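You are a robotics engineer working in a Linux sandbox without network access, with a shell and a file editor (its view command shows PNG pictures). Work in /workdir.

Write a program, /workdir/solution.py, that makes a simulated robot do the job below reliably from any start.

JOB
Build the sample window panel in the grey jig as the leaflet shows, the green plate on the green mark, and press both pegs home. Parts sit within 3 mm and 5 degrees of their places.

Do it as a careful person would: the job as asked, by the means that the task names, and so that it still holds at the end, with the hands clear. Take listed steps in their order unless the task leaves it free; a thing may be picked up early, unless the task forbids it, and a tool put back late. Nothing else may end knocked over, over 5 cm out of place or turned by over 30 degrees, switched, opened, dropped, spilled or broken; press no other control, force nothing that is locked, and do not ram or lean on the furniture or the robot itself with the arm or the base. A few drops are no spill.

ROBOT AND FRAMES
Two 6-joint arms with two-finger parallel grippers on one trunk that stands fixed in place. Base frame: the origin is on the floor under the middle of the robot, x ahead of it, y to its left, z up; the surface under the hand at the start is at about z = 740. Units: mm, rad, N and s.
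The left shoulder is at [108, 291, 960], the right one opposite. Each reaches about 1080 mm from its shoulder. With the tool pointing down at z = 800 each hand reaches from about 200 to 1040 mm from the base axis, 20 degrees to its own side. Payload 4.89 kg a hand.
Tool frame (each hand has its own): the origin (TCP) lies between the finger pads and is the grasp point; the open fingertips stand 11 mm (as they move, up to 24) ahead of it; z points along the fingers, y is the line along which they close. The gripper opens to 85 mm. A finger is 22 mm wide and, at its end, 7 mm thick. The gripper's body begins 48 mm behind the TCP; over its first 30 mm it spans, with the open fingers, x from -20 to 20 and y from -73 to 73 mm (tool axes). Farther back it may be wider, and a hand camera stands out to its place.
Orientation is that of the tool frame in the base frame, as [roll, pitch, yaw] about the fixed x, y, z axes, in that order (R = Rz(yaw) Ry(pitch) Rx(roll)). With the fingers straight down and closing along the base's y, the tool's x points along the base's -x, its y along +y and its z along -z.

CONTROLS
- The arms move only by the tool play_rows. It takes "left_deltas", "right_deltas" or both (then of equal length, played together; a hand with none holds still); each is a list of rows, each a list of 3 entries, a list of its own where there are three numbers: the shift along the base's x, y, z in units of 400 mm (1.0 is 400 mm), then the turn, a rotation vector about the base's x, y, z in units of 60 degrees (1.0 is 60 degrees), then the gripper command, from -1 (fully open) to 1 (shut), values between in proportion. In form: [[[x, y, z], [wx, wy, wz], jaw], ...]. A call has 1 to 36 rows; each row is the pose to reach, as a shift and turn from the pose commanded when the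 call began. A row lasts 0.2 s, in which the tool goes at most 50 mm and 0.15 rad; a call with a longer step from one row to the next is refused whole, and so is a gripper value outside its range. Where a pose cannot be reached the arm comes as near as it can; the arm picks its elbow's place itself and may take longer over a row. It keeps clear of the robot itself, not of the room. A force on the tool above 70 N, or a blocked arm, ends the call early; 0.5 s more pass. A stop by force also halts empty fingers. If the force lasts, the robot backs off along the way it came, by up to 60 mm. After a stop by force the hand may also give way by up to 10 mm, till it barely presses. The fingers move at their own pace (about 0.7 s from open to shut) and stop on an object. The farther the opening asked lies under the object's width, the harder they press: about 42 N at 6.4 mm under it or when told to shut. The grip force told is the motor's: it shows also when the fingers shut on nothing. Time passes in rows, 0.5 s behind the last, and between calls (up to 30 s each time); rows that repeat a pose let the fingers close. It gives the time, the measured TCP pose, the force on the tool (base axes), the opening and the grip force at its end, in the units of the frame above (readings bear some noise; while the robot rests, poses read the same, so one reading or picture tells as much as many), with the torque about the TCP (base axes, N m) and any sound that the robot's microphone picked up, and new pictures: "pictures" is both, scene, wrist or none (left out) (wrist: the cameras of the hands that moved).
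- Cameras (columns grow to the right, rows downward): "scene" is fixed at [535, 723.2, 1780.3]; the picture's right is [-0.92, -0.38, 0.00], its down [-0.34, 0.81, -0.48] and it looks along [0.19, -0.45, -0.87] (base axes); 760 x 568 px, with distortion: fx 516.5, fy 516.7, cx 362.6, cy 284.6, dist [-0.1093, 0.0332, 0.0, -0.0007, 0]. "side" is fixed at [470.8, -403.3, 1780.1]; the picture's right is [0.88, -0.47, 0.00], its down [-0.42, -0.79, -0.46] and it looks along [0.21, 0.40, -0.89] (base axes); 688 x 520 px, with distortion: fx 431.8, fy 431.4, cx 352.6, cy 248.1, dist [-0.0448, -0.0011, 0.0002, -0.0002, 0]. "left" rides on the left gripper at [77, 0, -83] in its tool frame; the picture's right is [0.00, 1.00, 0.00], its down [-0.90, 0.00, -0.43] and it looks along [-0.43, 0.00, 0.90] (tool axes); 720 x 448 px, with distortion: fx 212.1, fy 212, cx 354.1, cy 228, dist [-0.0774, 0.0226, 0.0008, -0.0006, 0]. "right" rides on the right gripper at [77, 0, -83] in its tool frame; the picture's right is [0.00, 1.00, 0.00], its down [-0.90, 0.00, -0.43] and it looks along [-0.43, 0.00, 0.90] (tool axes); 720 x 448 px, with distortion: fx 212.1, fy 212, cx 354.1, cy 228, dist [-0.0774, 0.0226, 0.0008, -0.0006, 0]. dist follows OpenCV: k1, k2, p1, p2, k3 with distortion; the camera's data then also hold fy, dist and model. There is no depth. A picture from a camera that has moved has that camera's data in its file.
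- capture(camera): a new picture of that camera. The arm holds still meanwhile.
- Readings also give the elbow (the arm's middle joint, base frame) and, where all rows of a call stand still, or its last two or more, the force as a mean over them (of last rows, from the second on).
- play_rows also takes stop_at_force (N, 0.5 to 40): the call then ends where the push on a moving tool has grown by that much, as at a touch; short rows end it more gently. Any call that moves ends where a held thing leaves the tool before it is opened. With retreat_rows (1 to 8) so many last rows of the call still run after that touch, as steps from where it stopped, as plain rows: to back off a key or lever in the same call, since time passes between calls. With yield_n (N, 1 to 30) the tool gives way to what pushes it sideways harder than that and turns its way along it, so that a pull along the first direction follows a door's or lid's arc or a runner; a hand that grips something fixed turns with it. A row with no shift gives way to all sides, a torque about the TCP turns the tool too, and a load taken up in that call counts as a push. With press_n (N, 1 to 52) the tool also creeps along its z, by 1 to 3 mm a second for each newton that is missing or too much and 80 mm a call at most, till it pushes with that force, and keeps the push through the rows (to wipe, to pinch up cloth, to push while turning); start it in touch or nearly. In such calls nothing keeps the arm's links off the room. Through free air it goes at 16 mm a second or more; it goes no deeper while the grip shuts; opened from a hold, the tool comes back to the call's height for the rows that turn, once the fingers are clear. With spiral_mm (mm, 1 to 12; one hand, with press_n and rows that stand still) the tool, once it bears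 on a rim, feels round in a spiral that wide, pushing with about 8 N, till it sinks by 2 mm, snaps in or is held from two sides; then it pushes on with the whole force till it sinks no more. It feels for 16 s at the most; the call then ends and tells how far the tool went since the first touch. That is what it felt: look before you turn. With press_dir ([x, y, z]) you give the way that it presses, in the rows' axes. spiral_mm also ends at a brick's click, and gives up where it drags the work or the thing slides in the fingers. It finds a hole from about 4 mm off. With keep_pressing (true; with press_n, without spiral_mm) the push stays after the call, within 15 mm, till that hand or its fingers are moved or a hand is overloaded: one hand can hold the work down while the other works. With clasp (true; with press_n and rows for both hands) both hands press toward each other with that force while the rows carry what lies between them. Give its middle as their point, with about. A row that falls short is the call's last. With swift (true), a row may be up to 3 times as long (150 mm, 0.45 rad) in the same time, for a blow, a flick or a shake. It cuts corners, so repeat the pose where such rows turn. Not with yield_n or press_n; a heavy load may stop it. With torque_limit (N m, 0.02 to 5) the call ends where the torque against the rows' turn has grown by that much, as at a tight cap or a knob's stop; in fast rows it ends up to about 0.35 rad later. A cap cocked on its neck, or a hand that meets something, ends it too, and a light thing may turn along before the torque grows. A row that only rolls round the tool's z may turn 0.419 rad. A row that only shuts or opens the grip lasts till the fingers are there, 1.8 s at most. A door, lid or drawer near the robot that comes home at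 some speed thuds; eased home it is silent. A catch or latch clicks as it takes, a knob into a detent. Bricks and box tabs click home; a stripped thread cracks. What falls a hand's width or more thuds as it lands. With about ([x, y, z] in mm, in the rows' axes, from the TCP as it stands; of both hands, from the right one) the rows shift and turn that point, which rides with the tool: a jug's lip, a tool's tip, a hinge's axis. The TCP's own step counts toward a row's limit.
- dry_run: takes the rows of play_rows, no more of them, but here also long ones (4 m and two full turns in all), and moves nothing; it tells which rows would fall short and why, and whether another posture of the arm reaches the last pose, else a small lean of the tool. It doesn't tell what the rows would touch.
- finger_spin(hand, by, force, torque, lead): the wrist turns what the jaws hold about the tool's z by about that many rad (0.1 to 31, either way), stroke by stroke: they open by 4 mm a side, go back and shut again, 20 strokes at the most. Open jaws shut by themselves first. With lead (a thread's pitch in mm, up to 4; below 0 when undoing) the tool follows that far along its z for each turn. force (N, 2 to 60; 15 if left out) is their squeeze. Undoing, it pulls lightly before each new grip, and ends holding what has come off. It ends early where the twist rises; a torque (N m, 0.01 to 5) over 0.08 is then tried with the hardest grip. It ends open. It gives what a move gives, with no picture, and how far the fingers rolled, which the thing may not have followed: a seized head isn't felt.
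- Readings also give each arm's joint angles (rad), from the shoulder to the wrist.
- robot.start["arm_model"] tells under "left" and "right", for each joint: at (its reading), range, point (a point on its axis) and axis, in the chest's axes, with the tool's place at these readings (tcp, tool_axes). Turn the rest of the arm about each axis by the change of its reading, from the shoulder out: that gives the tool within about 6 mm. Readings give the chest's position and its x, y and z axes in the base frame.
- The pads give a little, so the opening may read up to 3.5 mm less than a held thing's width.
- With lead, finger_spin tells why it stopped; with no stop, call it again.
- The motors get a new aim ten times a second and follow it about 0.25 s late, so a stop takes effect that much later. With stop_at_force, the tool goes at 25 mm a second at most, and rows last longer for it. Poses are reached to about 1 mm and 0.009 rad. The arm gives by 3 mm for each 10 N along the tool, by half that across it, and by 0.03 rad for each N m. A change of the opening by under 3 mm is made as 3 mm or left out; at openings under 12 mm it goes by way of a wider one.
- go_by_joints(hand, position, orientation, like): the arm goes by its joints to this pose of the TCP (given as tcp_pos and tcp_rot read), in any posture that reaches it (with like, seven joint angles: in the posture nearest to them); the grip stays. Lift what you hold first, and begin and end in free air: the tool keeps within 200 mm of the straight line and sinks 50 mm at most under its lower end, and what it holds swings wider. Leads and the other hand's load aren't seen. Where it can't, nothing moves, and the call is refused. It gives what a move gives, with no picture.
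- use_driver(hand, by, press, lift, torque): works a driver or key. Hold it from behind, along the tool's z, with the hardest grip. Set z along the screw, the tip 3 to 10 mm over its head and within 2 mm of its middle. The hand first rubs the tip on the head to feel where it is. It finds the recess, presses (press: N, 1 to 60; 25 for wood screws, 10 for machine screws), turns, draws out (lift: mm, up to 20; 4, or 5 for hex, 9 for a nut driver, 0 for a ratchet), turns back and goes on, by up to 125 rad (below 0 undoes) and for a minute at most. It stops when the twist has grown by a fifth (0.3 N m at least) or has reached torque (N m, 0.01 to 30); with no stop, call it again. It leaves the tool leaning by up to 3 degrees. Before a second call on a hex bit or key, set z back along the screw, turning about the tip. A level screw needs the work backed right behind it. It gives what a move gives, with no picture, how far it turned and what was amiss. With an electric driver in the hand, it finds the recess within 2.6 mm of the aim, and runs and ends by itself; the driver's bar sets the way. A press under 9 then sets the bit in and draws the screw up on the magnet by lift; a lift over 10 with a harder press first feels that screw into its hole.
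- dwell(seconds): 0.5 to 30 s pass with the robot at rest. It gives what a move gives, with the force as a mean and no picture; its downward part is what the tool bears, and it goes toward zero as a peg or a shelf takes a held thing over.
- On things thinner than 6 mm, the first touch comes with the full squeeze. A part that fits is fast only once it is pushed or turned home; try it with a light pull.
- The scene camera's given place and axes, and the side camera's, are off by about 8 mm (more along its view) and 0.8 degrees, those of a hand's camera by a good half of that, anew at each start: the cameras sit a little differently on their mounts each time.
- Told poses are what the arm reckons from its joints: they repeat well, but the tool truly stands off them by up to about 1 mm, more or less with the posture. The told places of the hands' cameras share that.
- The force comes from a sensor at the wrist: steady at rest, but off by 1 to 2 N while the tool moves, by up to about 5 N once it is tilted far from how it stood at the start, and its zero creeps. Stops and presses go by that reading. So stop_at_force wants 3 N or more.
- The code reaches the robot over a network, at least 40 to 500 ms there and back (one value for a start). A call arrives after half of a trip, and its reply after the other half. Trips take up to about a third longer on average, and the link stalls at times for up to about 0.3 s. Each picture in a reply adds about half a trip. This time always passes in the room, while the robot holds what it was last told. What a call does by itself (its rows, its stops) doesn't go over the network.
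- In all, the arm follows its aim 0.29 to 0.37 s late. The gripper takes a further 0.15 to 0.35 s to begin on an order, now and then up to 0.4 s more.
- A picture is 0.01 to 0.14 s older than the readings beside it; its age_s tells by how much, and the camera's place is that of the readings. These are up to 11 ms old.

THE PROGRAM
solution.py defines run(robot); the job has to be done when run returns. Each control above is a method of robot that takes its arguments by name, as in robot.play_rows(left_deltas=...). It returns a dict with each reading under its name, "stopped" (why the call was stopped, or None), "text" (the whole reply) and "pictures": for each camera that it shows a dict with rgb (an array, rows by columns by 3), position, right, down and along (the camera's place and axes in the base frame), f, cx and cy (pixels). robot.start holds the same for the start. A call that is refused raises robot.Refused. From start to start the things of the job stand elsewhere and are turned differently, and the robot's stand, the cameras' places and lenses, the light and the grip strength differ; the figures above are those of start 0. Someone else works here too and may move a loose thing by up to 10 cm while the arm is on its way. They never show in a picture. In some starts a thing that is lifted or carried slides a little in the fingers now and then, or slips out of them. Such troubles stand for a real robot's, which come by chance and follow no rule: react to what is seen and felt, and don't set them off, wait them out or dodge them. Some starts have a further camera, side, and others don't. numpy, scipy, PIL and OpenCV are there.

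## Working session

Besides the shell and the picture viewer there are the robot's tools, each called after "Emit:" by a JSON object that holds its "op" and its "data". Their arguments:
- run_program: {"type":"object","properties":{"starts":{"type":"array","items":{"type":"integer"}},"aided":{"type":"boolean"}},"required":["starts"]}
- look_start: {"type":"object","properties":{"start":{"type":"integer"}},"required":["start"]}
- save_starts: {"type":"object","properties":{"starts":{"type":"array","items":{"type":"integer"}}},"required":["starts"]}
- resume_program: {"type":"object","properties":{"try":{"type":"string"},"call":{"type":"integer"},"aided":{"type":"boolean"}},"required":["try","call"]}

Start 0 reads:
time_s: 0.0
left_tcp_pos: [615.7, 482.8, 1020.6]
left_tcp_rot: [3.142, 0.002, 3.141]
left_contact_force: [0.0, 0.0, 0.0]
left_wrist_torque: [0.0, 0.0, 0.0]
left_grip_width: 85.1
left_gripper_force: 0.0
left_joint angles: [-0.354, 0.162, 0.0, 1.712, 1.874, 1.571, -0.354]
left_elbow: [126.9, 437.0, 1379.0]
right_tcp_pos: [555.1, -78.9, 1037.7]
right_tcp_rot: [3.14, 0.0, 3.141]
right_contact_force: [0.0, 0.0, 0.0]
right_wrist_torque: [0.0, 0.0, 0.0]
right_grip_width: 85.1
right_gripper_force: 0.0
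right_joint angles: [0.379, 0.25, 0.0, 1.559, 1.808, 1.569, 0.379]
right_elbow: [155.0, -374.9, 1372.0]
chest position: [-0.2, 0.0, 960.1]
chest axes: [[1.0, -0.0004, 0.0], [0.0004, 1.0, 0.0], [0.0, 0.0, 1.0]]
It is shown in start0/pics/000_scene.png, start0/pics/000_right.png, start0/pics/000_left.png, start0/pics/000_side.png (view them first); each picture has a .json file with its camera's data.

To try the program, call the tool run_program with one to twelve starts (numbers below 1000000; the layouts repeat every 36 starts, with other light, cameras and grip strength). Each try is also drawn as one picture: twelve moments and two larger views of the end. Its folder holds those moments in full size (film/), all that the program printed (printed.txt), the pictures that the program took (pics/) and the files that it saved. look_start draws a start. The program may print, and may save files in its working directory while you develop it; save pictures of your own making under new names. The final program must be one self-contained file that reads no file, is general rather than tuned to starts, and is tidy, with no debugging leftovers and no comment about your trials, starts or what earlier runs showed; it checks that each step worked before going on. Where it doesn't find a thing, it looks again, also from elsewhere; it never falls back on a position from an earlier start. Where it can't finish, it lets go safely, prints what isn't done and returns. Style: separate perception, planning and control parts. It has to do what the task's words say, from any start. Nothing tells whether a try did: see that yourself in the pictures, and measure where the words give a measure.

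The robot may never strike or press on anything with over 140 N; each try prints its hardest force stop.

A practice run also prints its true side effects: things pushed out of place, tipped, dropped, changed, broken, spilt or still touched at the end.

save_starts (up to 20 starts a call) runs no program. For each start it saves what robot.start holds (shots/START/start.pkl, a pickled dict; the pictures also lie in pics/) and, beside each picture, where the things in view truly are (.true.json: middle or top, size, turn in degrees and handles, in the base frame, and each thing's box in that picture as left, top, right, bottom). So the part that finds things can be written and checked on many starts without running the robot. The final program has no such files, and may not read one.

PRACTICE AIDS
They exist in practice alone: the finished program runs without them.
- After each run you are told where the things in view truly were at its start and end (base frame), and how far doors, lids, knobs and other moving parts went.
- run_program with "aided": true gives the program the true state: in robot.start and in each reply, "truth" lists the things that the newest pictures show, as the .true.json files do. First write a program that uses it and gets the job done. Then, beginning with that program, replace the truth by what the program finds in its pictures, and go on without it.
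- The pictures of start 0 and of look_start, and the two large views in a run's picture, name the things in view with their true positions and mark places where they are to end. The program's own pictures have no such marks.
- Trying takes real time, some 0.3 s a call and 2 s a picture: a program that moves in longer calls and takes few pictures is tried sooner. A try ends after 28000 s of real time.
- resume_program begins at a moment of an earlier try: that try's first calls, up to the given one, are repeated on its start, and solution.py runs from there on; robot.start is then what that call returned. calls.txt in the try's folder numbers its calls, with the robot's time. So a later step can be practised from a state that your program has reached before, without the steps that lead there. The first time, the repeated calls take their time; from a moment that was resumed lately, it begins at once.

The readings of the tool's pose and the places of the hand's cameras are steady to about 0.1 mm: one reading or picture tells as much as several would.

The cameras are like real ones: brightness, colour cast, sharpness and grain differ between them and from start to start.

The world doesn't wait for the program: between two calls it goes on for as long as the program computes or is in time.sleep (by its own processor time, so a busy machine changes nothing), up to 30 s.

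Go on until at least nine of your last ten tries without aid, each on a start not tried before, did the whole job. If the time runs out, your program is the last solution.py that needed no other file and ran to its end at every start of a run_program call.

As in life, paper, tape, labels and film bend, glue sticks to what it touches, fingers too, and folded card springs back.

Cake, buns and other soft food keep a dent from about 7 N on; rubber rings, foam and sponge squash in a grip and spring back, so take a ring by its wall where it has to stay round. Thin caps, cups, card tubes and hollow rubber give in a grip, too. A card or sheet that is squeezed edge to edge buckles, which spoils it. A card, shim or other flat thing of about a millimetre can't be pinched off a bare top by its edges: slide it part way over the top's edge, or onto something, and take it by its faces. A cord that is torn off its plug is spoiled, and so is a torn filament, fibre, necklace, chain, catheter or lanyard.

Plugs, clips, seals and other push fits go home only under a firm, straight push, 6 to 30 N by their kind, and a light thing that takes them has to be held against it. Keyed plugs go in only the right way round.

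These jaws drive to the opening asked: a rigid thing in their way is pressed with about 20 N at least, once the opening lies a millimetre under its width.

```bash
cd /workdir; ls -laR . | head -50; for f in start0/pics/*.json; do echo $f; cat $f; echo; done; nproc; free -g; python3 -V
```

```text
.:
total 16
drwxr-xr-x  4 agent agent 4096 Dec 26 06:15 .
drwxr-xr-x 22 root  root  4096 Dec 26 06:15 ..
drwxr-xr-x  2 agent agent 4096 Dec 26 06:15 pics
drwxr-xr-x  3 agent agent 4096 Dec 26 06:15 start0

./pics:
total 8
drwxr-xr-x 2 agent agent 4096 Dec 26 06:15 .
drwxr-xr-x 4 agent agent 4096 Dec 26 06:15 ..

./start0:
total 12
drwxr-xr-x 3 agent agent 4096 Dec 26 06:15 .
drwxr-xr-x 4 agent agent 4096 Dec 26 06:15 ..
drwxr-xr-x 2 agent agent 4096 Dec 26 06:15 pics

./start0/pics:
total 2076
drwxr-xr-x 2 agent agent   4096 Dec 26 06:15 .
drwxr-xr-x 3 agent agent   4096 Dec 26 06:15 ..
-rw-r--r-- 1 agent agent    274 Jan  1  1970 000_left.json
-rw-r--r-- 1 agent agent 413729 Jan  1  1970 000_left.png
-rw-r--r-- 1 agent agent    273 Jan  1  1970 000_right.json
-rw-r--r-- 1 agent agent 465013 Jan  1  1970 000_right.png
-rw-r--r-- 1 agent agent    273 Jan  1  1970 000_scene.json
-rw-r--r-- 1 agent agent 697332 Jan  1  1970 000_scene.png
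-rw-r--r-- 1 agent agent    275 Jan  1  1970 000_side.json
-rw-r--r-- 1 agent agent 514346 Jan  1  1970 000_side.png
start0/pics/000_left.json
{"position": [539.6, 483.1, 1103.3], "right": [0.0009, 1.0, -0.0003], "down": [0.9021, -0.0006, 0.4316], "along": [0.4316, -0.0006, -0.9021], "f": 212.1, "cx": 354.1, "cy": 228.0, "fy": 212.0, "dist": [-0.0774, 0.0226, 0.0008, -0.0006, 0], "model": "radial", "age_s": 0.111}
start0/pics/000_right.json
{"position": [476.9, -79.6, 1120.6], "right": [0.0015, 1.0, 0.0002], "down": [0.9026, -0.0014, 0.4306], "along": [0.4306, -0.0005, -0.9026], "f": 212.1, "cx": 354.1, "cy": 228.0, "fy": 212.0, "dist": [-0.0774, 0.0226, 0.0008, -0.0006, 0], "model": "radial", "age_s": 0.102}
start0/pics/000_scene.json
{"position": [535.0, 723.2, 1780.3], "right": [-0.9231, -0.3847, 0.0], "down": [-0.3365, 0.8073, -0.4848], "along": [0.1865, -0.4475, -0.8746], "f": 516.5, "cx": 362.6, "cy": 284.6, "fy": 516.7, "dist": [-0.1093, 0.0332, 0.0, -0.0007, 0], "model": "radial", "age_s": 0.105}
start0/pics/000_side.json
{"position": [470.8, -403.3, 1780.1], "right": [0.8835, -0.4684, 0.0], "down": [-0.4169, -0.7864, -0.4559], "along": [0.2135, 0.4028, -0.89], "f": 431.8, "cx": 352.6, "cy": 248.1, "fy": 431.4, "dist": [-0.0448, -0.0011, 0.0002, -0.0002, 0], "model": "radial", "age_s": 0.108}
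2
               total        used        free      shared  buff/cache   available
Mem:               3           0           3           0           0           3
Swap:              0           0           0
Python 3.13.15
```

View /workdir/start0/pics/000_scene.png

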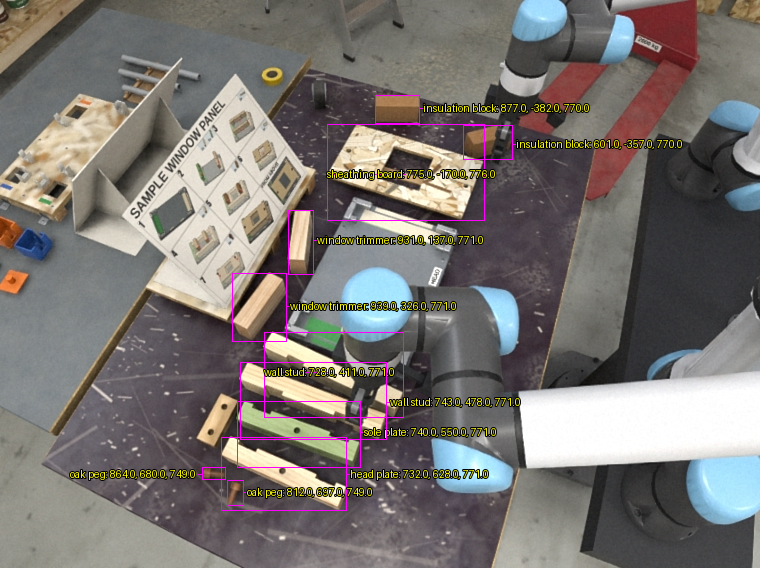

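View /workdir/start0/pics/000_right.png

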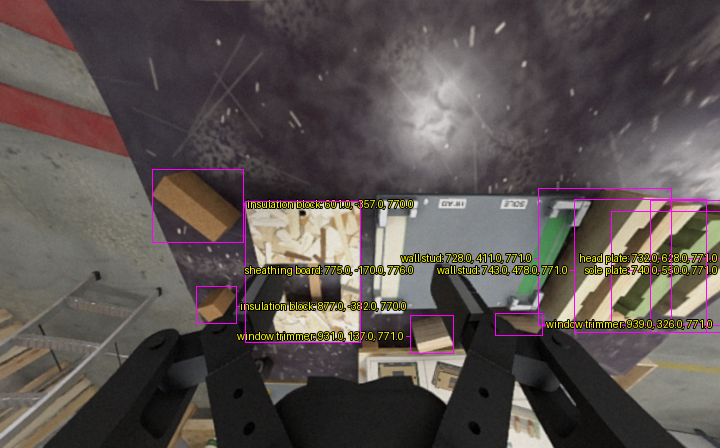

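View /workdir/start0/pics/000_left.png

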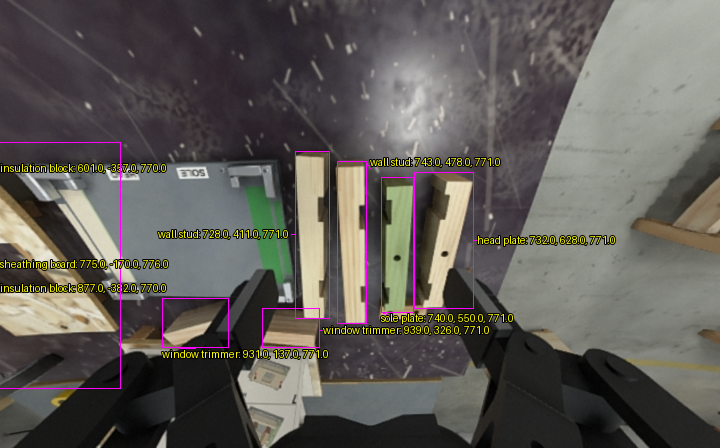

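View /workdir/start0/pics/000_side.png

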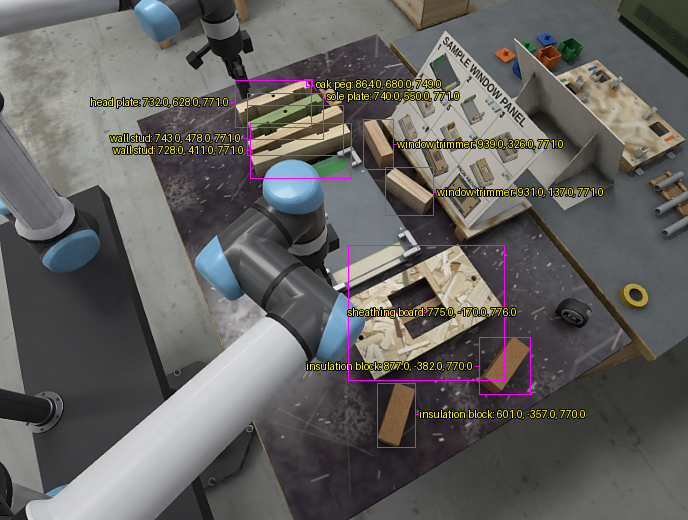

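Emit:
{"op": "save_starts", "data": {"starts": [0,1,2,3,4,5,6,7,8,9,10,11,12,13,14,15,16,17,18,19]}}

```text
shots/0: start.pkl, pics/000_scene.true.json, pics/000_right.true.json, pics/000_left.true.json, pics/000_side.true.json
shots/1: start.pkl, pics/000_scene.true.json, pics/000_right.true.json, pics/000_left.true.json, pics/000_side.true.json
shots/2: start.pkl, pics/000_scene.true.json, pics/000_right.true.json, pics/000_left.true.json, pics/000_side.true.json
shots/3: start.pkl, pics/000_scene.true.json, pics/000_right.true.json, pics/000_left.true.json, pics/000_side.true.json
shots/4: start.pkl, pics/000_scene.true.json, pics/000_right.true.json, pics/000_left.true.json, pics/000_side.true.json
shots/5: start.pkl, pics/000_scene.true.json, pics/000_right.true.json, pics/000_left.true.json, pics/000_side.true.json
shots/6: start.pkl, pics/000_scene.true.json, pics/000_right.true.json, pics/000_left.true.json, pics/000_side.true.json
shots/7: start.pkl, pics/000_scene.true.json, pics/000_right.true.json, pics/000_left.true.json, pics/000_side.true.json
shots/8: start.pkl, pics/000_scene.true.json, pics/000_right.true.json, pics/000_left.true.json, pics/000_side.true.json
shots/9: start.pkl, pics/000_scene.true.json, pics/000_right.true.json, pics/000_left.true.json, pics/000_side.true.json
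shots/10: start.pkl, pics/000_scene.true.json, pics/000_right.true.json, pics/000_left.true.json, pics/000_side.true.json
shots/11: start.pkl, pics/000_scene.true.json, pics/000_right.true.json, pics/000_left.true.json, pics/000_side.true.json
shots/12: start.pkl, pics/000_scene.true.json, pics/000_right.true.json, pics/000_left.true.json, pics/000_side.true.json
shots/13: start.pkl, pics/000_scene.true.json, pics/000_right.true.json, pics/000_left.true.json, pics/000_side.true.json
shots/14: start.pkl, pics/000_scene.true.json, pics/000_right.true.json, pics/000_left.true.json, pics/000_side.true.json
shots/15: start.pkl, pics/000_scene.true.json, pics/000_right.true.json, pics/000_left.true.json, pics/000_side.true.json
shots/16: start.pkl, pics/000_scene.true.json, pics/000_right.true.json, pics/000_left.true.json, pics/000_side.true.json
shots/17: start.pkl, pics/000_scene.true.json, pics/000_right.true.json, pics/000_left.true.json, pics/000_side.true.json
shots/18: start.pkl, pics/000_scene.true.json, pics/000_right.true.json, pics/000_left.true.json, pics/000_side.true.json
shots/19: start.pkl, pics/000_scene.true.json, pics/000_right.true.json, pics/000_left.true.json, pics/000_side.true.json
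```

Emit:
{"op": "save_starts", "data": {"starts": [20,21,22,23,24,25,26,27,28,29,30,31,32,33,34,35]}}

```text
shots/20: start.pkl, pics/000_scene.true.json, pics/000_right.true.json, pics/000_left.true.json, pics/000_side.true.json
shots/21: start.pkl, pics/000_scene.true.json, pics/000_right.true.json, pics/000_left.true.json, pics/000_side.true.json
shots/22: start.pkl, pics/000_scene.true.json, pics/000_right.true.json, pics/000_left.true.json, pics/000_side.true.json
shots/23: start.pkl, pics/000_scene.true.json, pics/000_right.true.json, pics/000_left.true.json, pics/000_side.true.json
shots/24: start.pkl, pics/000_scene.true.json, pics/000_right.true.json, pics/000_left.true.json, pics/000_side.true.json
shots/25: start.pkl, pics/000_scene.true.json, pics/000_right.true.json, pics/000_left.true.json, pics/000_side.true.json
shots/26: start.pkl, pics/000_scene.true.json, pics/000_right.true.json, pics/000_left.true.json, pics/000_side.true.json
shots/27: start.pkl, pics/000_scene.true.json, pics/000_right.true.json, pics/000_left.true.json, pics/000_side.true.json
shots/28: start.pkl, pics/000_scene.true.json, pics/000_right.true.json, pics/000_left.true.json, pics/000_side.true.json
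shots/29: start.pkl, pics/000_scene.true.json, pics/000_right.true.json, pics/000_left.true.json, pics/000_side.true.json
shots/30: start.pkl, pics/000_scene.true.json, pics/000_right.true.json, pics/000_left.true.json, pics/000_side.true.json
shots/31: start.pkl, pics/000_scene.true.json, pics/000_right.true.json, pics/000_left.true.json, pics/000_side.true.json
shots/32: start.pkl, pics/000_scene.true.json, pics/000_right.true.json, pics/000_left.true.json, pics/000_side.true.json
shots/33: start.pkl, pics/000_scene.true.json, pics/000_right.true.json, pics/000_left.true.json, pics/000_side.true.json
shots/34: start.pkl, pics/000_scene.true.json, pics/000_right.true.json, pics/000_left.true.json, pics/000_side.true.json
shots/35: start.pkl, pics/000_scene.true.json, pics/000_right.true.json, pics/000_left.true.json, pics/000_side.true.json
```

```bash
cd /workdir; ls shots/0 shots/0/pics; cat shots/0/pics/000_scene.true.json; echo; python3 -c "
import pickle
s=pickle.load(open('shots/0/start.pkl','rb'))
for k,v in s.items():
    if k=='pictures':
        for c,p in v.items(): print(c,{a:(b if a!='rgb' else b.shape) for a,b in p.items()})
    else: print(k,':',v)
"; pip list 2>/dev/null; which gcc g++ cc
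```

```text
shots/0:
pics
start.pkl

shots/0/pics:
000_left.json
000_left.png
000_left.true.json
000_right.json
000_right.png
000_right.true.json
000_scene.json
000_scene.png
000_scene.true.json
000_side.json
000_side.png
000_side.true.json
{"time_s": 0.0, "things": [{"name": "sole plate", "centre": [740.0, 550.0, 771.0], "size": [240.0, 38.0, 63.0], "yaw": -177.0, "tilt": 0, "foot_top_z": [740.0, 803.0], "box": [237, 401, 360, 467]}, {"name": "head plate", "centre": [732.0, 628.0, 771.0], "size": [240.0, 38.0, 63.0], "yaw": 180.0, "tilt": 0, "foot_top_z": [740.0, 803.0], "box": [221, 437, 346, 510]}, {"name": "wall stud", "centre": [728.0, 411.0, 771.0], "size": [299.0, 38.0, 63.0], "yaw": -4.0, "tilt": 0, "foot_top_z": [740.0, 803.0], "box": [264, 332, 403, 417]}, {"name": "window trimmer", "centre": [939.0, 326.0, 771.0], "size": [139.0, 38.0, 63.0], "yaw": -97.0, "tilt": 0, "foot_top_z": [740.0, 803.0], "box": [232, 273, 286, 341]}, {"name": "insulation block", "centre": [601.0, -357.0, 770.0], "size": [46.0, 122.0, 61.0], "yaw": -48.0, "tilt": 0, "foot_top_z": [740.0, 801.0], "box": [463, 125, 512, 159]}, {"name": "wall stud", "centre": [743.0, 478.0, 771.0], "size": [299.0, 38.0, 63.0], "yaw": 1.0, "tilt": 0, "foot_top_z": [740.0, 803.0], "box": [240, 362, 386, 439]}, {"name": "window trimmer", "centre": [931.0, 137.0, 771.0], "size": [139.0, 38.0, 63.0], "yaw": -70.0, "tilt": 0, "foot_top_z": [740.0, 803.0], "box": [288, 210, 313, 274]}, {"name": "insulation block", "centre": [877.0, -382.0, 770.0], "size": [46.0, 122.0, 61.0], "yaw": 111.0, "tilt": 0, "foot_top_z": [740.0, 801.0], "box": [375, 95, 419, 123]}, {"name": "sheathing board", "centre": [775.0, -170.0, 776.0], "size": [360.0, 200.0, 9.0], "yaw": 0.0, "tilt": 0, "foot_top_z": [772.0, 781.0], "box": [327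, 124, 484, 220]}, {"name": "oak peg", "centre": [812.0, 697.0, 749.0], "size": [21.0, 21.0, 41.0], "yaw": 45.0, "tilt": 80, "foot_top_z": [733.0, 765.0], "box": [227, 480, 243, 505]}, {"name": "oak peg", "centre": [864.0, 680.0, 749.0], "size": [21.0, 21.0, 41.0], "yaw": -168.0, "tilt": 80, "foot_top_z": [735.0, 763.0], "box": [202, 467, 225, 479]}]}
stopped : None
text : time_s: 0.0
left_tcp_pos: [615.7, 482.8, 1020.6]
left_tcp_rot: [3.142, 0.002, 3.141]
left_contact_force: [0.0, 0.0, 0.0]
left_wrist_torque: [0.0, 0.0, 0.0]
left_grip_width: 85.1
left_gripper_force: 0.0
left_joint angles: [-0.354, 0.162, 0.0, 1.712, 1.874, 1.571, -0.354]
left_elbow: [126.9, 437.0, 1379.0]
right_tcp_pos: [555.1, -78.9, 1037.7]
right_tcp_rot: [3.14, 0.0, 3.141]
right_contact_force: [0.0, 0.0, 0.0]
right_wrist_torque: [0.0, 0.0, 0.0]
right_grip_width: 85.1
right_gripper_force: 0.0
right_joint angles: [0.379, 0.25, 0.0, 1.559, 1.808, 1.569, 0.379]
right_elbow: [155.0, -374.9, 1372.0]
chest position: [-0.2, 0.0, 960.1]
chest axes: [[1.0, -0.0004, 0.0], [0.0004, 1.0, 0.0], [0.0, 0.0, 1.0]]
time_s : 0.0
left_tcp_pos : [615.7, 482.8, 1020.6]
left_tcp_rot : [3.142, 0.002, 3.141]
left_contact_force : [0.0, 0.0, 0.0]
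left_wrist_torque : [0.0, 0.0, 0.0]
left_grip_width : 85.1
left_gripper_force : 0.0
left_joint angles : [-0.354, 0.162, 0.0, 1.712, 1.874, 1.571, -0.354]
left_elbow : [126.9, 437.0, 1379.0]
right_tcp_pos : [555.1, -78.9, 1037.7]
right_tcp_rot : [3.14, 0.0, 3.141]
right_contact_force : [0.0, 0.0, 0.0]
right_wrist_torque : [0.0, 0.0, 0.0]
right_grip_width : 85.1
right_gripper_force : 0.0
right_joint angles : [0.379, 0.25, 0.0, 1.559, 1.808, 1.569, 0.379]
right_elbow : [155.0, -374.9, 1372.0]
chest position : [-0.2, 0.0, 960.1]
chest axes : [[1.0, -0.0004, 0.0], [0.0004, 1.0, 0.0], [0.0, 0.0, 1.0]]
scene {'position': array([ 535. ,  723.2, 1780.3]), 'right': array([-0.9231, -0.3847,  0.    ]), 'down': array([-0.3365,  0.8073, -0.4848]), 'along': array([ 0.1865, -0.4475, -0.8746]), 'f': 516.5, 'cx': 362.6, 'cy': 284.6, 'fy': 516.7, 'dist': array([-0.1093,  0.0332,  0.    , -0.0007,  0.    ]), 'model': 'radial', 'age_s': 0.105, 'rgb': (568, 760, 3)}
right {'position': array([ 476.9,  -79.6, 1120.6]), 'right': array([1.5e-03, 1.0e+00, 2.0e-04]), 'down': array([ 0.9026, -0.0014,  0.4306]), 'along': array([ 4.306e-01, -5.000e-04, -9.026e-01]), 'f': 212.1, 'cx': 354.1, 'cy': 228.0, 'fy': 212.0, 'dist': array([-0.0774,  0.0226,  0.0008, -0.0006,  0.    ]), 'model': 'radial', 'age_s': 0.102, 'rgb': (448, 720, 3)}
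left {'position': array([ 539.6,  483.1, 1103.3]), 'right': array([ 9.e-04,  1.e+00, -3.e-04]), 'down': array([ 9.021e-01, -6.000e-04,  4.316e-01]), 'along': array([ 4.316e-01, -6.000e-04, -9.021e-01]), 'f': 212.1, 'cx': 354.1, 'cy': 228.0, 'fy': 212.0, 'dist': array([-0.0774,  0.0226,  0.0008, -0.0006,  0.    ]), 'model': 'radial', 'age_s': 0.111, 'rgb': (448, 720, 3)}
side {'position': array([ 470.8, -403.3, 1780.1]), 'right': array([ 0.8835, -0.4684,  0.    ]), 'down': array([-0.4169, -0.7864, -0.4559]), 'along': array([ 0.2135,  0.4028, -0.89  ]), 'f': 431.8, 'cx': 352.6, 'cy': 248.1, 'fy': 431.4, 'dist': array([-0.0448, -0.0011,  0.0002, -0.0002,  0.    ]), 'model': 'radial', 'age_s': 0.108, 'rgb': (520, 688, 3)}
arm_model : {'left': {'at': [-0.355, 0.16162, 0.0, 1.71164, 1.87448, 1.57062, -0.35483], 'range': [[-2.96706, 2.96706], [-1.65806, 1.95477], [0.0, 0.0], [0.03491, 2.86234], [-1.15192, 4.76475], [-2.96706, 2.96706], [-3.05433, 3.05433]], 'point': [[60.0, 420.0, 0.0], [108.0, 290.6, 0.0], [108.0, 290.6, 0.0], [126.6, 437.2, 419.5], [477.4, 567.3, 302.6], [521.6, 448.2, 302.6], [615.5, 483.0, 202.8]], 'axis': [[0.0, 0.0, -1.0], [-0.3476, 0.9376, 0.0], [0.0, 0.0, 0.0], [-0.3476, 0.9376, 0.0], [0.3476, -0.9376, 0.0], [0.9376, 0.3476, 0.0012], [-0.0012, -0.0002, 1.0]], 'slides': [False, False, False, False, False, False, False], 'tcp': [615.6, 483.0, 60.7], 'tool_axes': [[-1.0, -0.0002, -0.0012], [-0.0002, 1.0, 0.0002], [0.0012, 0.0002, -1.0]]}, 'right': {'at': [0.37874, 0.24976, 0.0, 1.55875, 1.80868, 1.56992, 0.37909], 'range': [[-2.96706, 2.96706], [-1.65806, 1.95477], [0.0, 0.0], [0.03491, 2.86234], [-1.15192, 4.76475], [-2.96706, 2.96706], [-3.05433, 3.05433]], 'point': [[60.0, -420.0, 0.0], [9.0, -291.8, 0.0], [9.0, -291.8, 0.0], [155.0, -374.7, 411.8], [509.0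, -233.8, 319.5], [462.1, -115.8, 319.5], [555.0, -78.7, 219.5]], 'axis': [[0.0, 0.0, 1.0], [-0.3697, 0.9291, 0.0], [0.0, 0.0, 0.0], [-0.3697, 0.9291, 0.0], [0.3697, -0.9291, 0.0], [-0.9291, -0.3697, -0.0002], [-0.0002, 0.0009, -1.0]], 'slides': [False, False, False, False, False, False, False], 'tcp': [554.9, -78.6, 77.5], 'tool_axes': [[-1.0, 0.0004, 0.0002], [0.0004, 1.0, 0.0009], [-0.0002, 0.0009, -1.0]]}}which: no gcc in (/usr/local/sbin:/usr/local/bin:/usr/sbin:/usr/bin:/sbin:/bin)
which: no g++ in (/usr/local/sbin:/usr/local/bin:/usr/sbin:/usr/bin:/sbin:/bin)
which: no cc in (/usr/local/sbin:/usr/local/bin:/usr/sbin:/usr/bin:/sbin:/bin)
```

```bash
cd /workdir; python3 -c "
import sys,pkgutil
print(sorted(m.name for m in pkgutil.iter_modules() if 'site-packages' in str(m.module_finder)))
import cv2,numpy,scipy; print(cv2.__version__,numpy.__version__,scipy.__version__)
"
mkdir -p tmp; cat > tmp/mont.py <<'E'
import sys,cv2,numpy as np
def mont(files,cols,out,scale=1.0):
    ims=[cv2.imread(f) if isinstance(f,str) else f for f in files]
    ims=[cv2.resize(i,None,fx=scale,fy=scale,interpolation=cv2.INTER_AREA if scale<1 else cv2.INTER_CUBIC) for i in ims]
    h=max(i.shape[0] for i in ims); w=max(i.shape[1] for i in ims)
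    rows=(len(ims)+cols-1)//cols
    M=np.zeros((rows*h,cols*w,3),np.uint8)
    for k,i in enumerate(ims):
        M[k//cols*h:k//cols*h+i.shape[0],k%cols*w:k%cols*w+i.shape[1]]=i
    cv2.imwrite(out,M)
if __name__=='__main__':
    mont(sys.argv[4:],int(sys.argv[2]),sys.argv[1],float(sys.argv[3]))
E
python3 tmp/mont.py tmp/a.png 3 0.85 shots/{1,2,3,4,5,6}/pics/000_scene.png
python3 -c "
import cv2
i=cv2.imread('shots/0/pics/000_scene.png')[60:330,110:330]
cv2.imwrite('tmp/b.png',cv2.resize(i,None,fx=4,fy=4,interpolation=cv2.INTER_CUBIC))
"
```

```text
['OpenGL', 'PIL', 'absl', 'etils', 'fsspec', 'glfw', 'importlib_resources', 'mujoco', 'numpy', 'scipy', 'typing_extensions', 'zipp']
4.12.0 2.3.5 1.16.1
```

View /workdir/tmp/a.png

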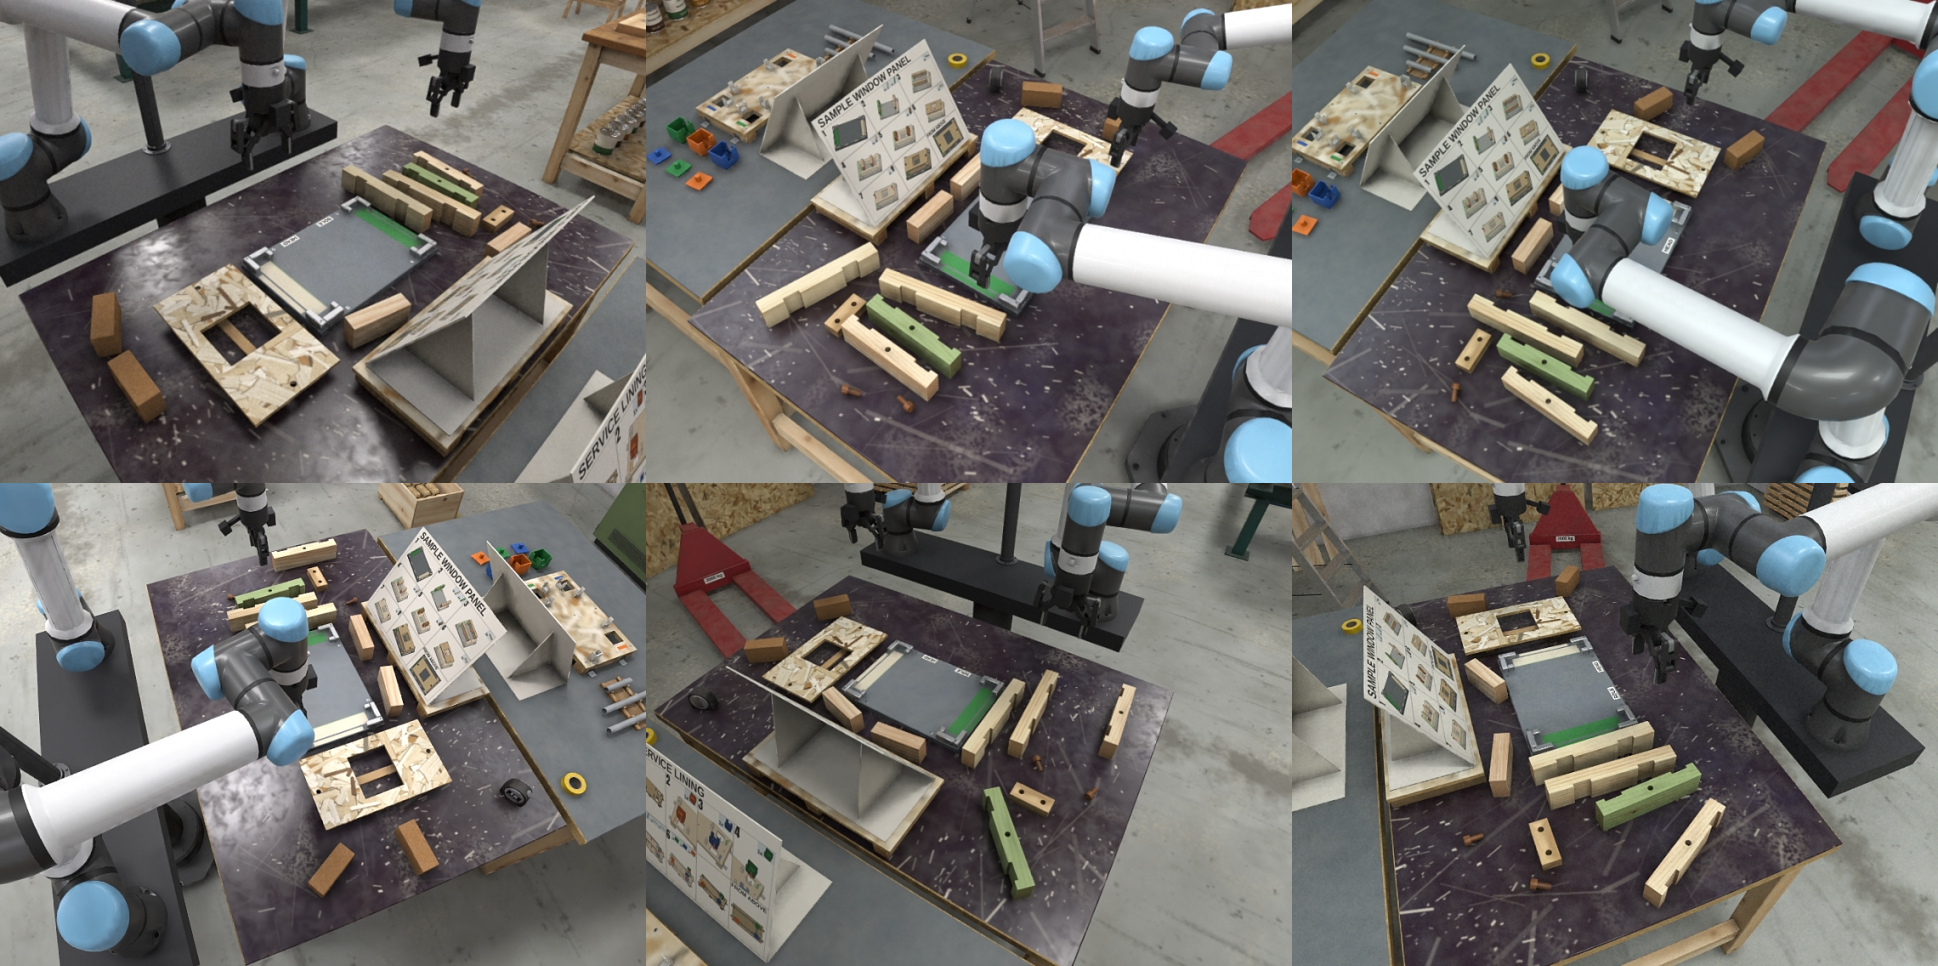

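View /workdir/tmp/b.png

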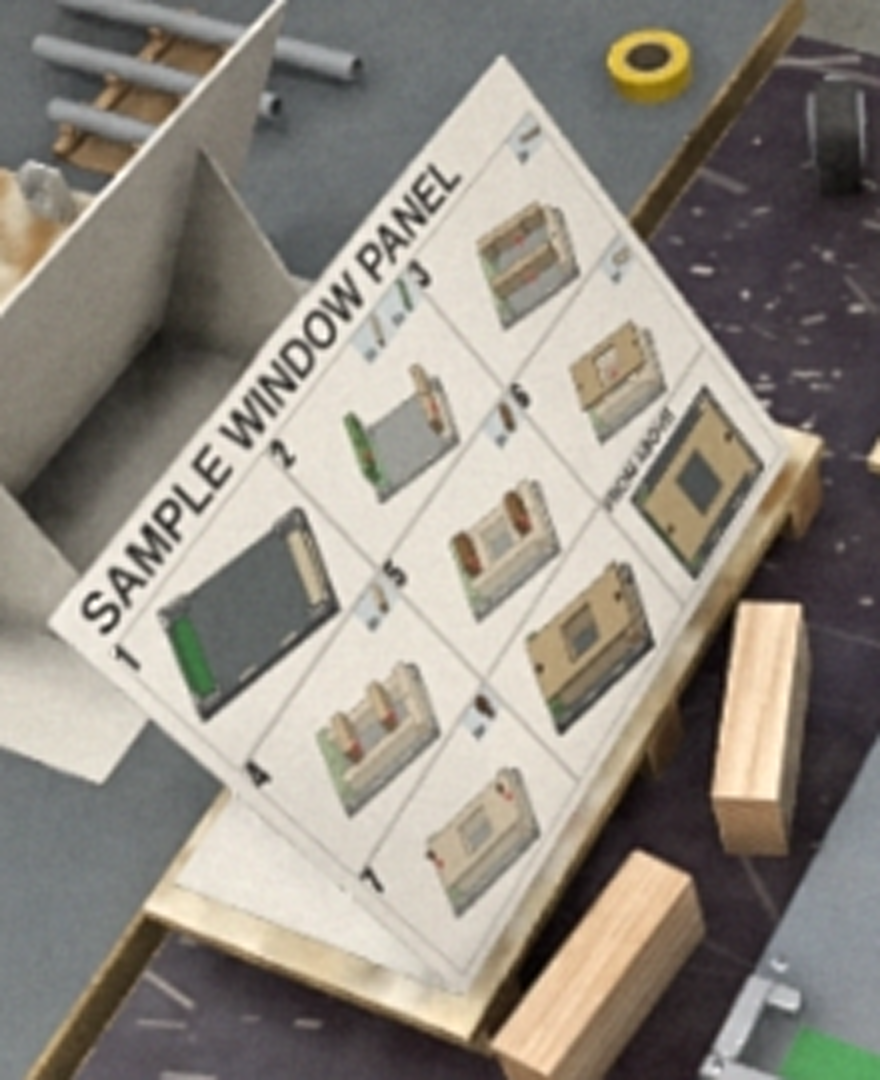

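```bash
cd /workdir; cat > tmp/tab.py <<'E'
import json,glob,pickle
for s in range(36):
    T={}
    for f in glob.glob(f'shots/{s}/pics/*.true.json'):
        for t in json.load(open(f))['things']:
            T[(t['name'],tuple(t['centre']))]=t
    st=pickle.load(open(f'shots/{s}/start.pkl','rb'))
    print(s,' | '.join(f"{k[0].split()[0][:4]} {t['centre'][0]:.0f},{t['centre'][1]:.0f},{t['yaw']:.0f}"+(f",z{t['centre'][2]:.0f}t{t['tilt']}" if 'peg' in k[0] else '') for k,t in sorted(T.items())))
E
python3 tmp/tab.py; python3 - <<'E'
import json,glob,pickle
S=set()
for s in range(36):
    for f in glob.glob(f'/workdir/shots/{s}/pics/*.true.json'):
        for t in json.load(open(f))['things']:
            S.add((t['name'],tuple(t['size']),t['centre'][2],t['tilt'],tuple(t.keys())[6:]))
for x in sorted(S): print(x)
E
```

```text
0 head 732,628,180 | insu 601,-357,-48 | insu 877,-382,111 | oak 812,697,45,z749t80 | oak 864,680,-168,z749t80 | shea 775,-170,0 | sole 740,550,-177 | wall 728,411,-4 | wall 743,478,1 | wind 931,137,-70 | wind 939,326,-97
1 head 601,571,174 | insu 467,-416,-115 | insu 645,-436,-89 | oak 618,676,35,z749t80 | oak 889,606,46,z749t80 | shea 675,-220,0 | sole 625,500,179 | wall 547,356,180 | wall 642,432,-177 | wind 832,10,-103 | wind 889,428,86
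2 head 750,519,177 | insu 697,-488,5 | insu 948,-471,118 | oak 665,575,38,z749t80 | oak 772,619,-163,z749t80 | shea 775,-270,0 | sole 742,447,176 | wall 739,346,10 | wall 1003,462,71 | wind 919,-37,-91 | wind 920,144,-93
3 head 624,424,172 | insu 483,-505,-23 | insu 802,-557,-26 | oak 840,493,53,z749t80 | oak 874,219,-152,z749t80 | shea 725,-370,0 | sole 677,347,179 | wall 637,217,178 | wall 767,288,-180 | wind 872,70,-92 | wind 874,-132,-95
4 head 850,603,-2 | insu 522,-463,120 | insu 737,-489,-177 | oak 548,508,-24,z749t80 | oak 928,340,131,z749t80 | shea 725,-270,0 | sole 665,439,-179 | wall 651,372,-3 | wall 692,300,-2 | wind 876,-52,77 | wind 881,166,-97
5 head 509,639,-176 | insu 510,-395,52 | insu 804,-415,38 | oak 746,506,46,z749t80 | oak 758,655,118,z749t80 | shea 725,-220,0 | sole 991,533,-135 | wall 602,427,5 | wall 690,350,0 | wind 876,-26,-105 | wind 890,174,96
6 head 549,559,31 | insu 440,-528,-39 | insu 806,-494,77 | leaf 994,10,-90 | oak 838,516,95,z749t80 | oak 942,370,-173,z749t80 | shea 675,-320,0 | sole 563,415,-175 | wall 619,337,-1 | wall 633,257,2 | wind 820,-87,-65 | wind 843,215,-106
7 head 997,376,75 | insu 636,-491,-110 | insu 798,-529,-157 | oak 683,320,-29,z749t80 | oak 888,283,164,z749t80 | shea 725,-320,0 | sole 666,446,-154 | wall 705,260,-1 | wall 707,579,-172 | wind 874,-128,-114 | wind 882,63,74
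8 head 582,587,-46 | insu 487,-448,-108 | insu 691,-468,136 | oak 740,541,78,z749t80 | oak 855,348,117,z749t80 | shea 675,-270,0 | sole 625,450,179 | wall 587,386,1 | wall 627,317,2 | wind 823,173,94 | wind 846,-53,-96
9 head 607,332,-179 | insu 658,-551,-113 | insu 816,-629,-100 | oak 821,360,110,z749t80 | oak 893,269,17,z749t80 | shea 725,-370,0 | sole 1027,392,119 | wall 663,274,0 | wall 666,194,-175 | wind 865,-159,-88 | wind 890,72,-78
10 head 669,653,-173 | insu 586,-344,118 | insu 793,-323,82 | oak 886,668,-122,z749t80 | oak 956,416,5,z749t80 | shea 775,-170,0 | sole 645,558,-179 | wall 726,401,174 | wall 755,480,1 | wind 928,244,-105 | wind 932,45,-104
11 head 659,505,0 | insu 517,-385,-134 | insu 727,-518,19 | oak 766,437,70,z749t80 | oak 923,579,16,z749t80 | shea 775,-320,0 | sole 1046,456,73 | wall 713,351,-3 | wall 838,259,11 | wind 925,91,-104 | wind 937,-127,-85
12 head 703,517,-180 | insu 607,-490,-99 | insu 756,-515,69 | oak 813,596,-139,z749t80 | oak 976,466,80,z749t80 | shea 725,-270,0 | sole 679,450,-180 | wall 670,311,177 | wall 701,381,-2 | wind 868,247,-87 | wind 887,4,69
13 head 614,523,27 | insu 397,-550,152 | insu 917,-499,2 | oak 937,437,-78,z749t80 | oak 958,369,-35,z749t80 | shea 675,-370,0 | sole 636,386,179 | wall 615,287,-2 | wall 627,213,1 | wind 825,55,-96 | wind 827,-124,-62
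14 head 562,657,177 | insu 731,-357,92 | insu 875,-367,80 | oak 727,711,-2,z749t80 | oak 890,712,86,z749t80 | shea 725,-170,0 | sole 673,545,177 | wall 680,485,0 | wall 707,421,0 | wind 861,26,101 | wind 989,552,-87
15 head 656,564,8 | insu 605,-464,-143 | insu 848,-490,-45 | oak 705,376,145,z749t80 | oak 874,616,-50,z749t80 | shea 775,-270,0 | sole 705,452,178 | wall 691,303,179 | wall 1004,463,85 | wind 904,-1,-100 | wind 912,170,-95
16 head 640,464,178 | insu 569,-546,-177 | insu 799,-567,-64 | oak 777,520,-128,z749t80 | oak 926,407,69,z749t80 | shea 675,-320,0 | sole 601,587,166 | wall 627,252,-179 | wall 780,325,0 | wind 832,-114,-105 | wind 841,80,-88
17 head 625,520,-179 | insu 544,-470,-49 | insu 778,-476,30 | oak 670,597,126,z749t80 | oak 958,448,-19,z749t80 | shea 675,-270,0 | sole 625,450,179 | wall 633,306,-5 | wall 655,380,1 | wind 828,71,107 | wind 917,380,-10
18 head 727,621,-165 | insu 612,-440,81 | insu 927,-424,174 | oak 872,357,87,z749t80 | oak 936,370,27,z749t80 | shea 825,-220,0 | sole 701,524,179 | wall 638,359,-4 | wall 709,437,3 | wind 976,173,-56 | wind 990,-4,-96
19 head 571,685,146 | insu 430,-327,53 | insu 894,-326,86 | oak 879,713,125,z749t80 | oak 1044,444,101,z749t80 | shea 725,-170,0 | sole 551,554,176 | wall 700,468,170 | wall 903,504,88 | wind 879,211,-95 | wind 904,37,-95
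20 head 629,649,123 | insu 616,-451,56 | insu 776,-438,156 | oak 788,573,-49,z749t80 | oak 988,455,-38,z749t80 | shea 725,-220,0 | sole 645,502,-180 | wall 649,435,2 | wall 712,362,3 | wind 875,-21,-83 | wind 890,244,-93
21 head 672,494,170 | insu 685,-533,-55 | insu 845,-472,-84 | oak 938,555,98,z749t80 | oak 962,156,129,z749t80 | shea 775,-320,0 | sole 724,408,-179 | wall 756,258,-5 | wall 765,336,1 | wind 942,-15,-92 | wind 957,295,-84
22 head 746,674,146 | insu 537,-396,168 | insu 887,-370,-9 | oak 918,648,21,z749t80 | oak 1088,535,-141,z749t80 | shea 775,-170,0 | sole 723,537,178 | wall 750,472,178 | wall 770,410,1 | wind 915,260,-88 | wind 949,69,-84
23 head 675,620,-179 | insu 697,-353,-96 | insu 907,-352,71 | oak 566,723,93,z749t80 | oak 893,441,-7,z749t80 | shea 725,-170,0 | sole 652,544,-174 | wall 688,436,2 | wall 970,618,-80 | wind 884,17,-98 | wind 893,238,89
24 head 655,579,-180 | insu 636,-453,100 | insu 935,-438,149 | oak 710,648,-85,z749t80 | oak 784,507,57,z749t80 | shea 725,-220,0 | sole 581,501,177 | wall 636,430,2 | wall 706,351,0 | wind 879,-32,-73 | wind 910,419,-4
25 head 754,626,17 | insu 686,-460,-27 | insu 852,-438,39 | oak 767,512,-6,z749t80 | oak 1028,478,103,z749t80 | shea 775,-220,0 | sole 580,493,-173 | wall 640,353,-175 | wall 757,423,0 | wind 906,-10,-89 | wind 924,154,-118
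26 head 563,656,-176 | insu 488,-389,-134 | insu 667,-356,-150 | oak 705,547,101,z749t80 | oak 875,652,-41,z749t80 | shea 675,-170,0 | sole 521,548,175 | wall 609,414,-1 | wall 659,481,0 | wind 840,56,-92 | wind 900,472,-177
27 head 525,604,22 | insu 477,-399,102 | insu 748,-394,112 | oak 766,655,146,z749t80 | oak 904,601,137,z749t80 | shea 675,-220,0 | sole 625,500,179 | wall 608,431,-4 | wall 636,350,-1 | wind 819,41,-95 | wind 835,202,-99
28 head 995,589,179 | insu 673,-471,-102 | insu 848,-486,-116 | oak 747,577,-108,z749t80 | oak 1090,370,57,z749t80 | shea 775,-270,0 | sole 712,460,177 | wall 687,366,0 | wall 755,303,0 | wind 930,-34,-84 | wind 939,175,-87
29 head 746,683,13 | insu 765,-448,-133 | insu 928,-388,87 | oak 952,368,27,z749t80 | oak 967,618,20,z749t80 | shea 775,-220,0 | sole 712,534,-169 | wall 637,429,4 | wall 732,355,-1 | wind 932,250,-96 | wind 939,-3,-98
30 head 710,453,179 | insu 462,-501,31 | insu 984,-410,-96 | oak 682,554,111,z749t80 | oak 953,419,151,z749t80 | shea 725,-320,0 | sole 714,397,-180 | wall 622,333,-2 | wall 686,250,0 | wind 867,114,-107 | wind 991,300,33
31 head 651,486,-5 | insu 673,-512,57 | insu 910,-470,-145 | oak 836,590,1,z749t80 | oak 954,483,-58,z749t80 | shea 725,-270,0 | sole 636,418,-179 | wall 651,306,-2 | wall 986,343,-174 | wind 876,163,100 | wind 885,-72,109
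32 head 584,669,167 | insu 626,-368,-46 | insu 781,-336,62 | oak 952,546,24,z749t80 | oak 995,438,114,z749t80 | shea 725,-170,0 | sole 698,558,177 | wall 712,493,1 | wall 732,417,2 | wind 886,58,-95 | wind 904,275,-88
33 head 806,411,180 | insu 640,-583,29 | insu 804,-555,-100 | oak 849,497,85,z749t80 | oak 959,284,105,z749t80 | shea 825,-370,0 | sole 764,343,179 | wall 768,280,-2 | wall 794,206,-1 | wind 962,-170,-85 | wind 974,64,-101
34 head 759,546,-175 | insu 541,-502,-95 | insu 897,-463,105 | oak 1028,365,-105,z749t80 | oak 1064,540,115,z749t80 | shea 775,-270,0 | sole 751,449,-179 | wall 730,379,4 | wall 736,306,-3 | wind 918,-81,-114 | wind 921,137,79
35 head 701,527,6 | insu 601,-480,-12 | insu 913,-469,-51 | oak 701,647,87,z749t80 | oak 963,558,-19,z749t80 | shea 775,-270,0 | sole 684,441,178 | wall 663,303,-176 | wall 733,370,2 | wind 934,197,-95 | wind 946,-8,94
('head plate', (240.0, 38.0, 63.0), 771.0, 0, ('box',))
('insulation block', (46.0, 122.0, 61.0), 770.0, 0, ())
('insulation block', (46.0, 122.0, 61.0), 770.0, 0, ('box',))
('leaflet', (420.0, 193.0, 265.0), 923.0, 0, ('box',))
('oak peg', (21.0, 21.0, 41.0), 749.0, 80, ())
('oak peg', (21.0, 21.0, 41.0), 749.0, 80, ('box',))
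('sheathing board', (360.0, 200.0, 9.0), 776.0, 0, ('box',))
('sole plate', (240.0, 38.0, 63.0), 771.0, 0, ('box',))
('wall stud', (299.0, 38.0, 63.0), 771.0, 0, ('box',))
('window trimmer', (139.0, 38.0, 63.0), 771.0, 0, ())
('window trimmer', (139.0, 38.0, 63.0), 771.0, 0, ('box',))
```

Emit:
{"op": "look_start", "data": {"start": 1}}

```text
time_s: 0.0
left_tcp_pos: [608.2, 485.2, 1021.9]
left_tcp_rot: [-3.141, 0.0, 3.14]
left_contact_force: [0.0, 0.0, 0.0]
left_wrist_torque: [0.0, 0.0, 0.0]
left_grip_width: 85.3
left_gripper_force: 0.1
left_joint angles: [-0.365, 0.145, 0.0, 1.728, 1.873, 1.571, -0.365]
left_elbow: [119.9, 434.8, 1381.1]
right_tcp_pos: [559.1, -41.8, 1060.9]
right_tcp_rot: [3.14, 0.002, 3.14]
right_contact_force: [0.0, 0.0, 0.0]
right_wrist_torque: [0.0, 0.0, 0.0]
right_grip_width: 85.3
right_gripper_force: 0.1
right_joint angles: [0.433, 0.297, 0.0, 1.436, 1.735, 1.571, 0.435]
right_elbow: [170.2, -361.2, 1366.0]
chest position: [-0.0, 0.1, 960.0]
chest axes: [[1.0, -0.0004, 0.0], [0.0004, 1.0, 0.0], [0.0, 0.0, 1.0]]
pictures: runs/003_start1/pics/000_scene.png, runs/003_start1/pics/000_right.png, runs/003_start1/pics/000_left.png, runs/003_start1/pics/000_side.png
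```

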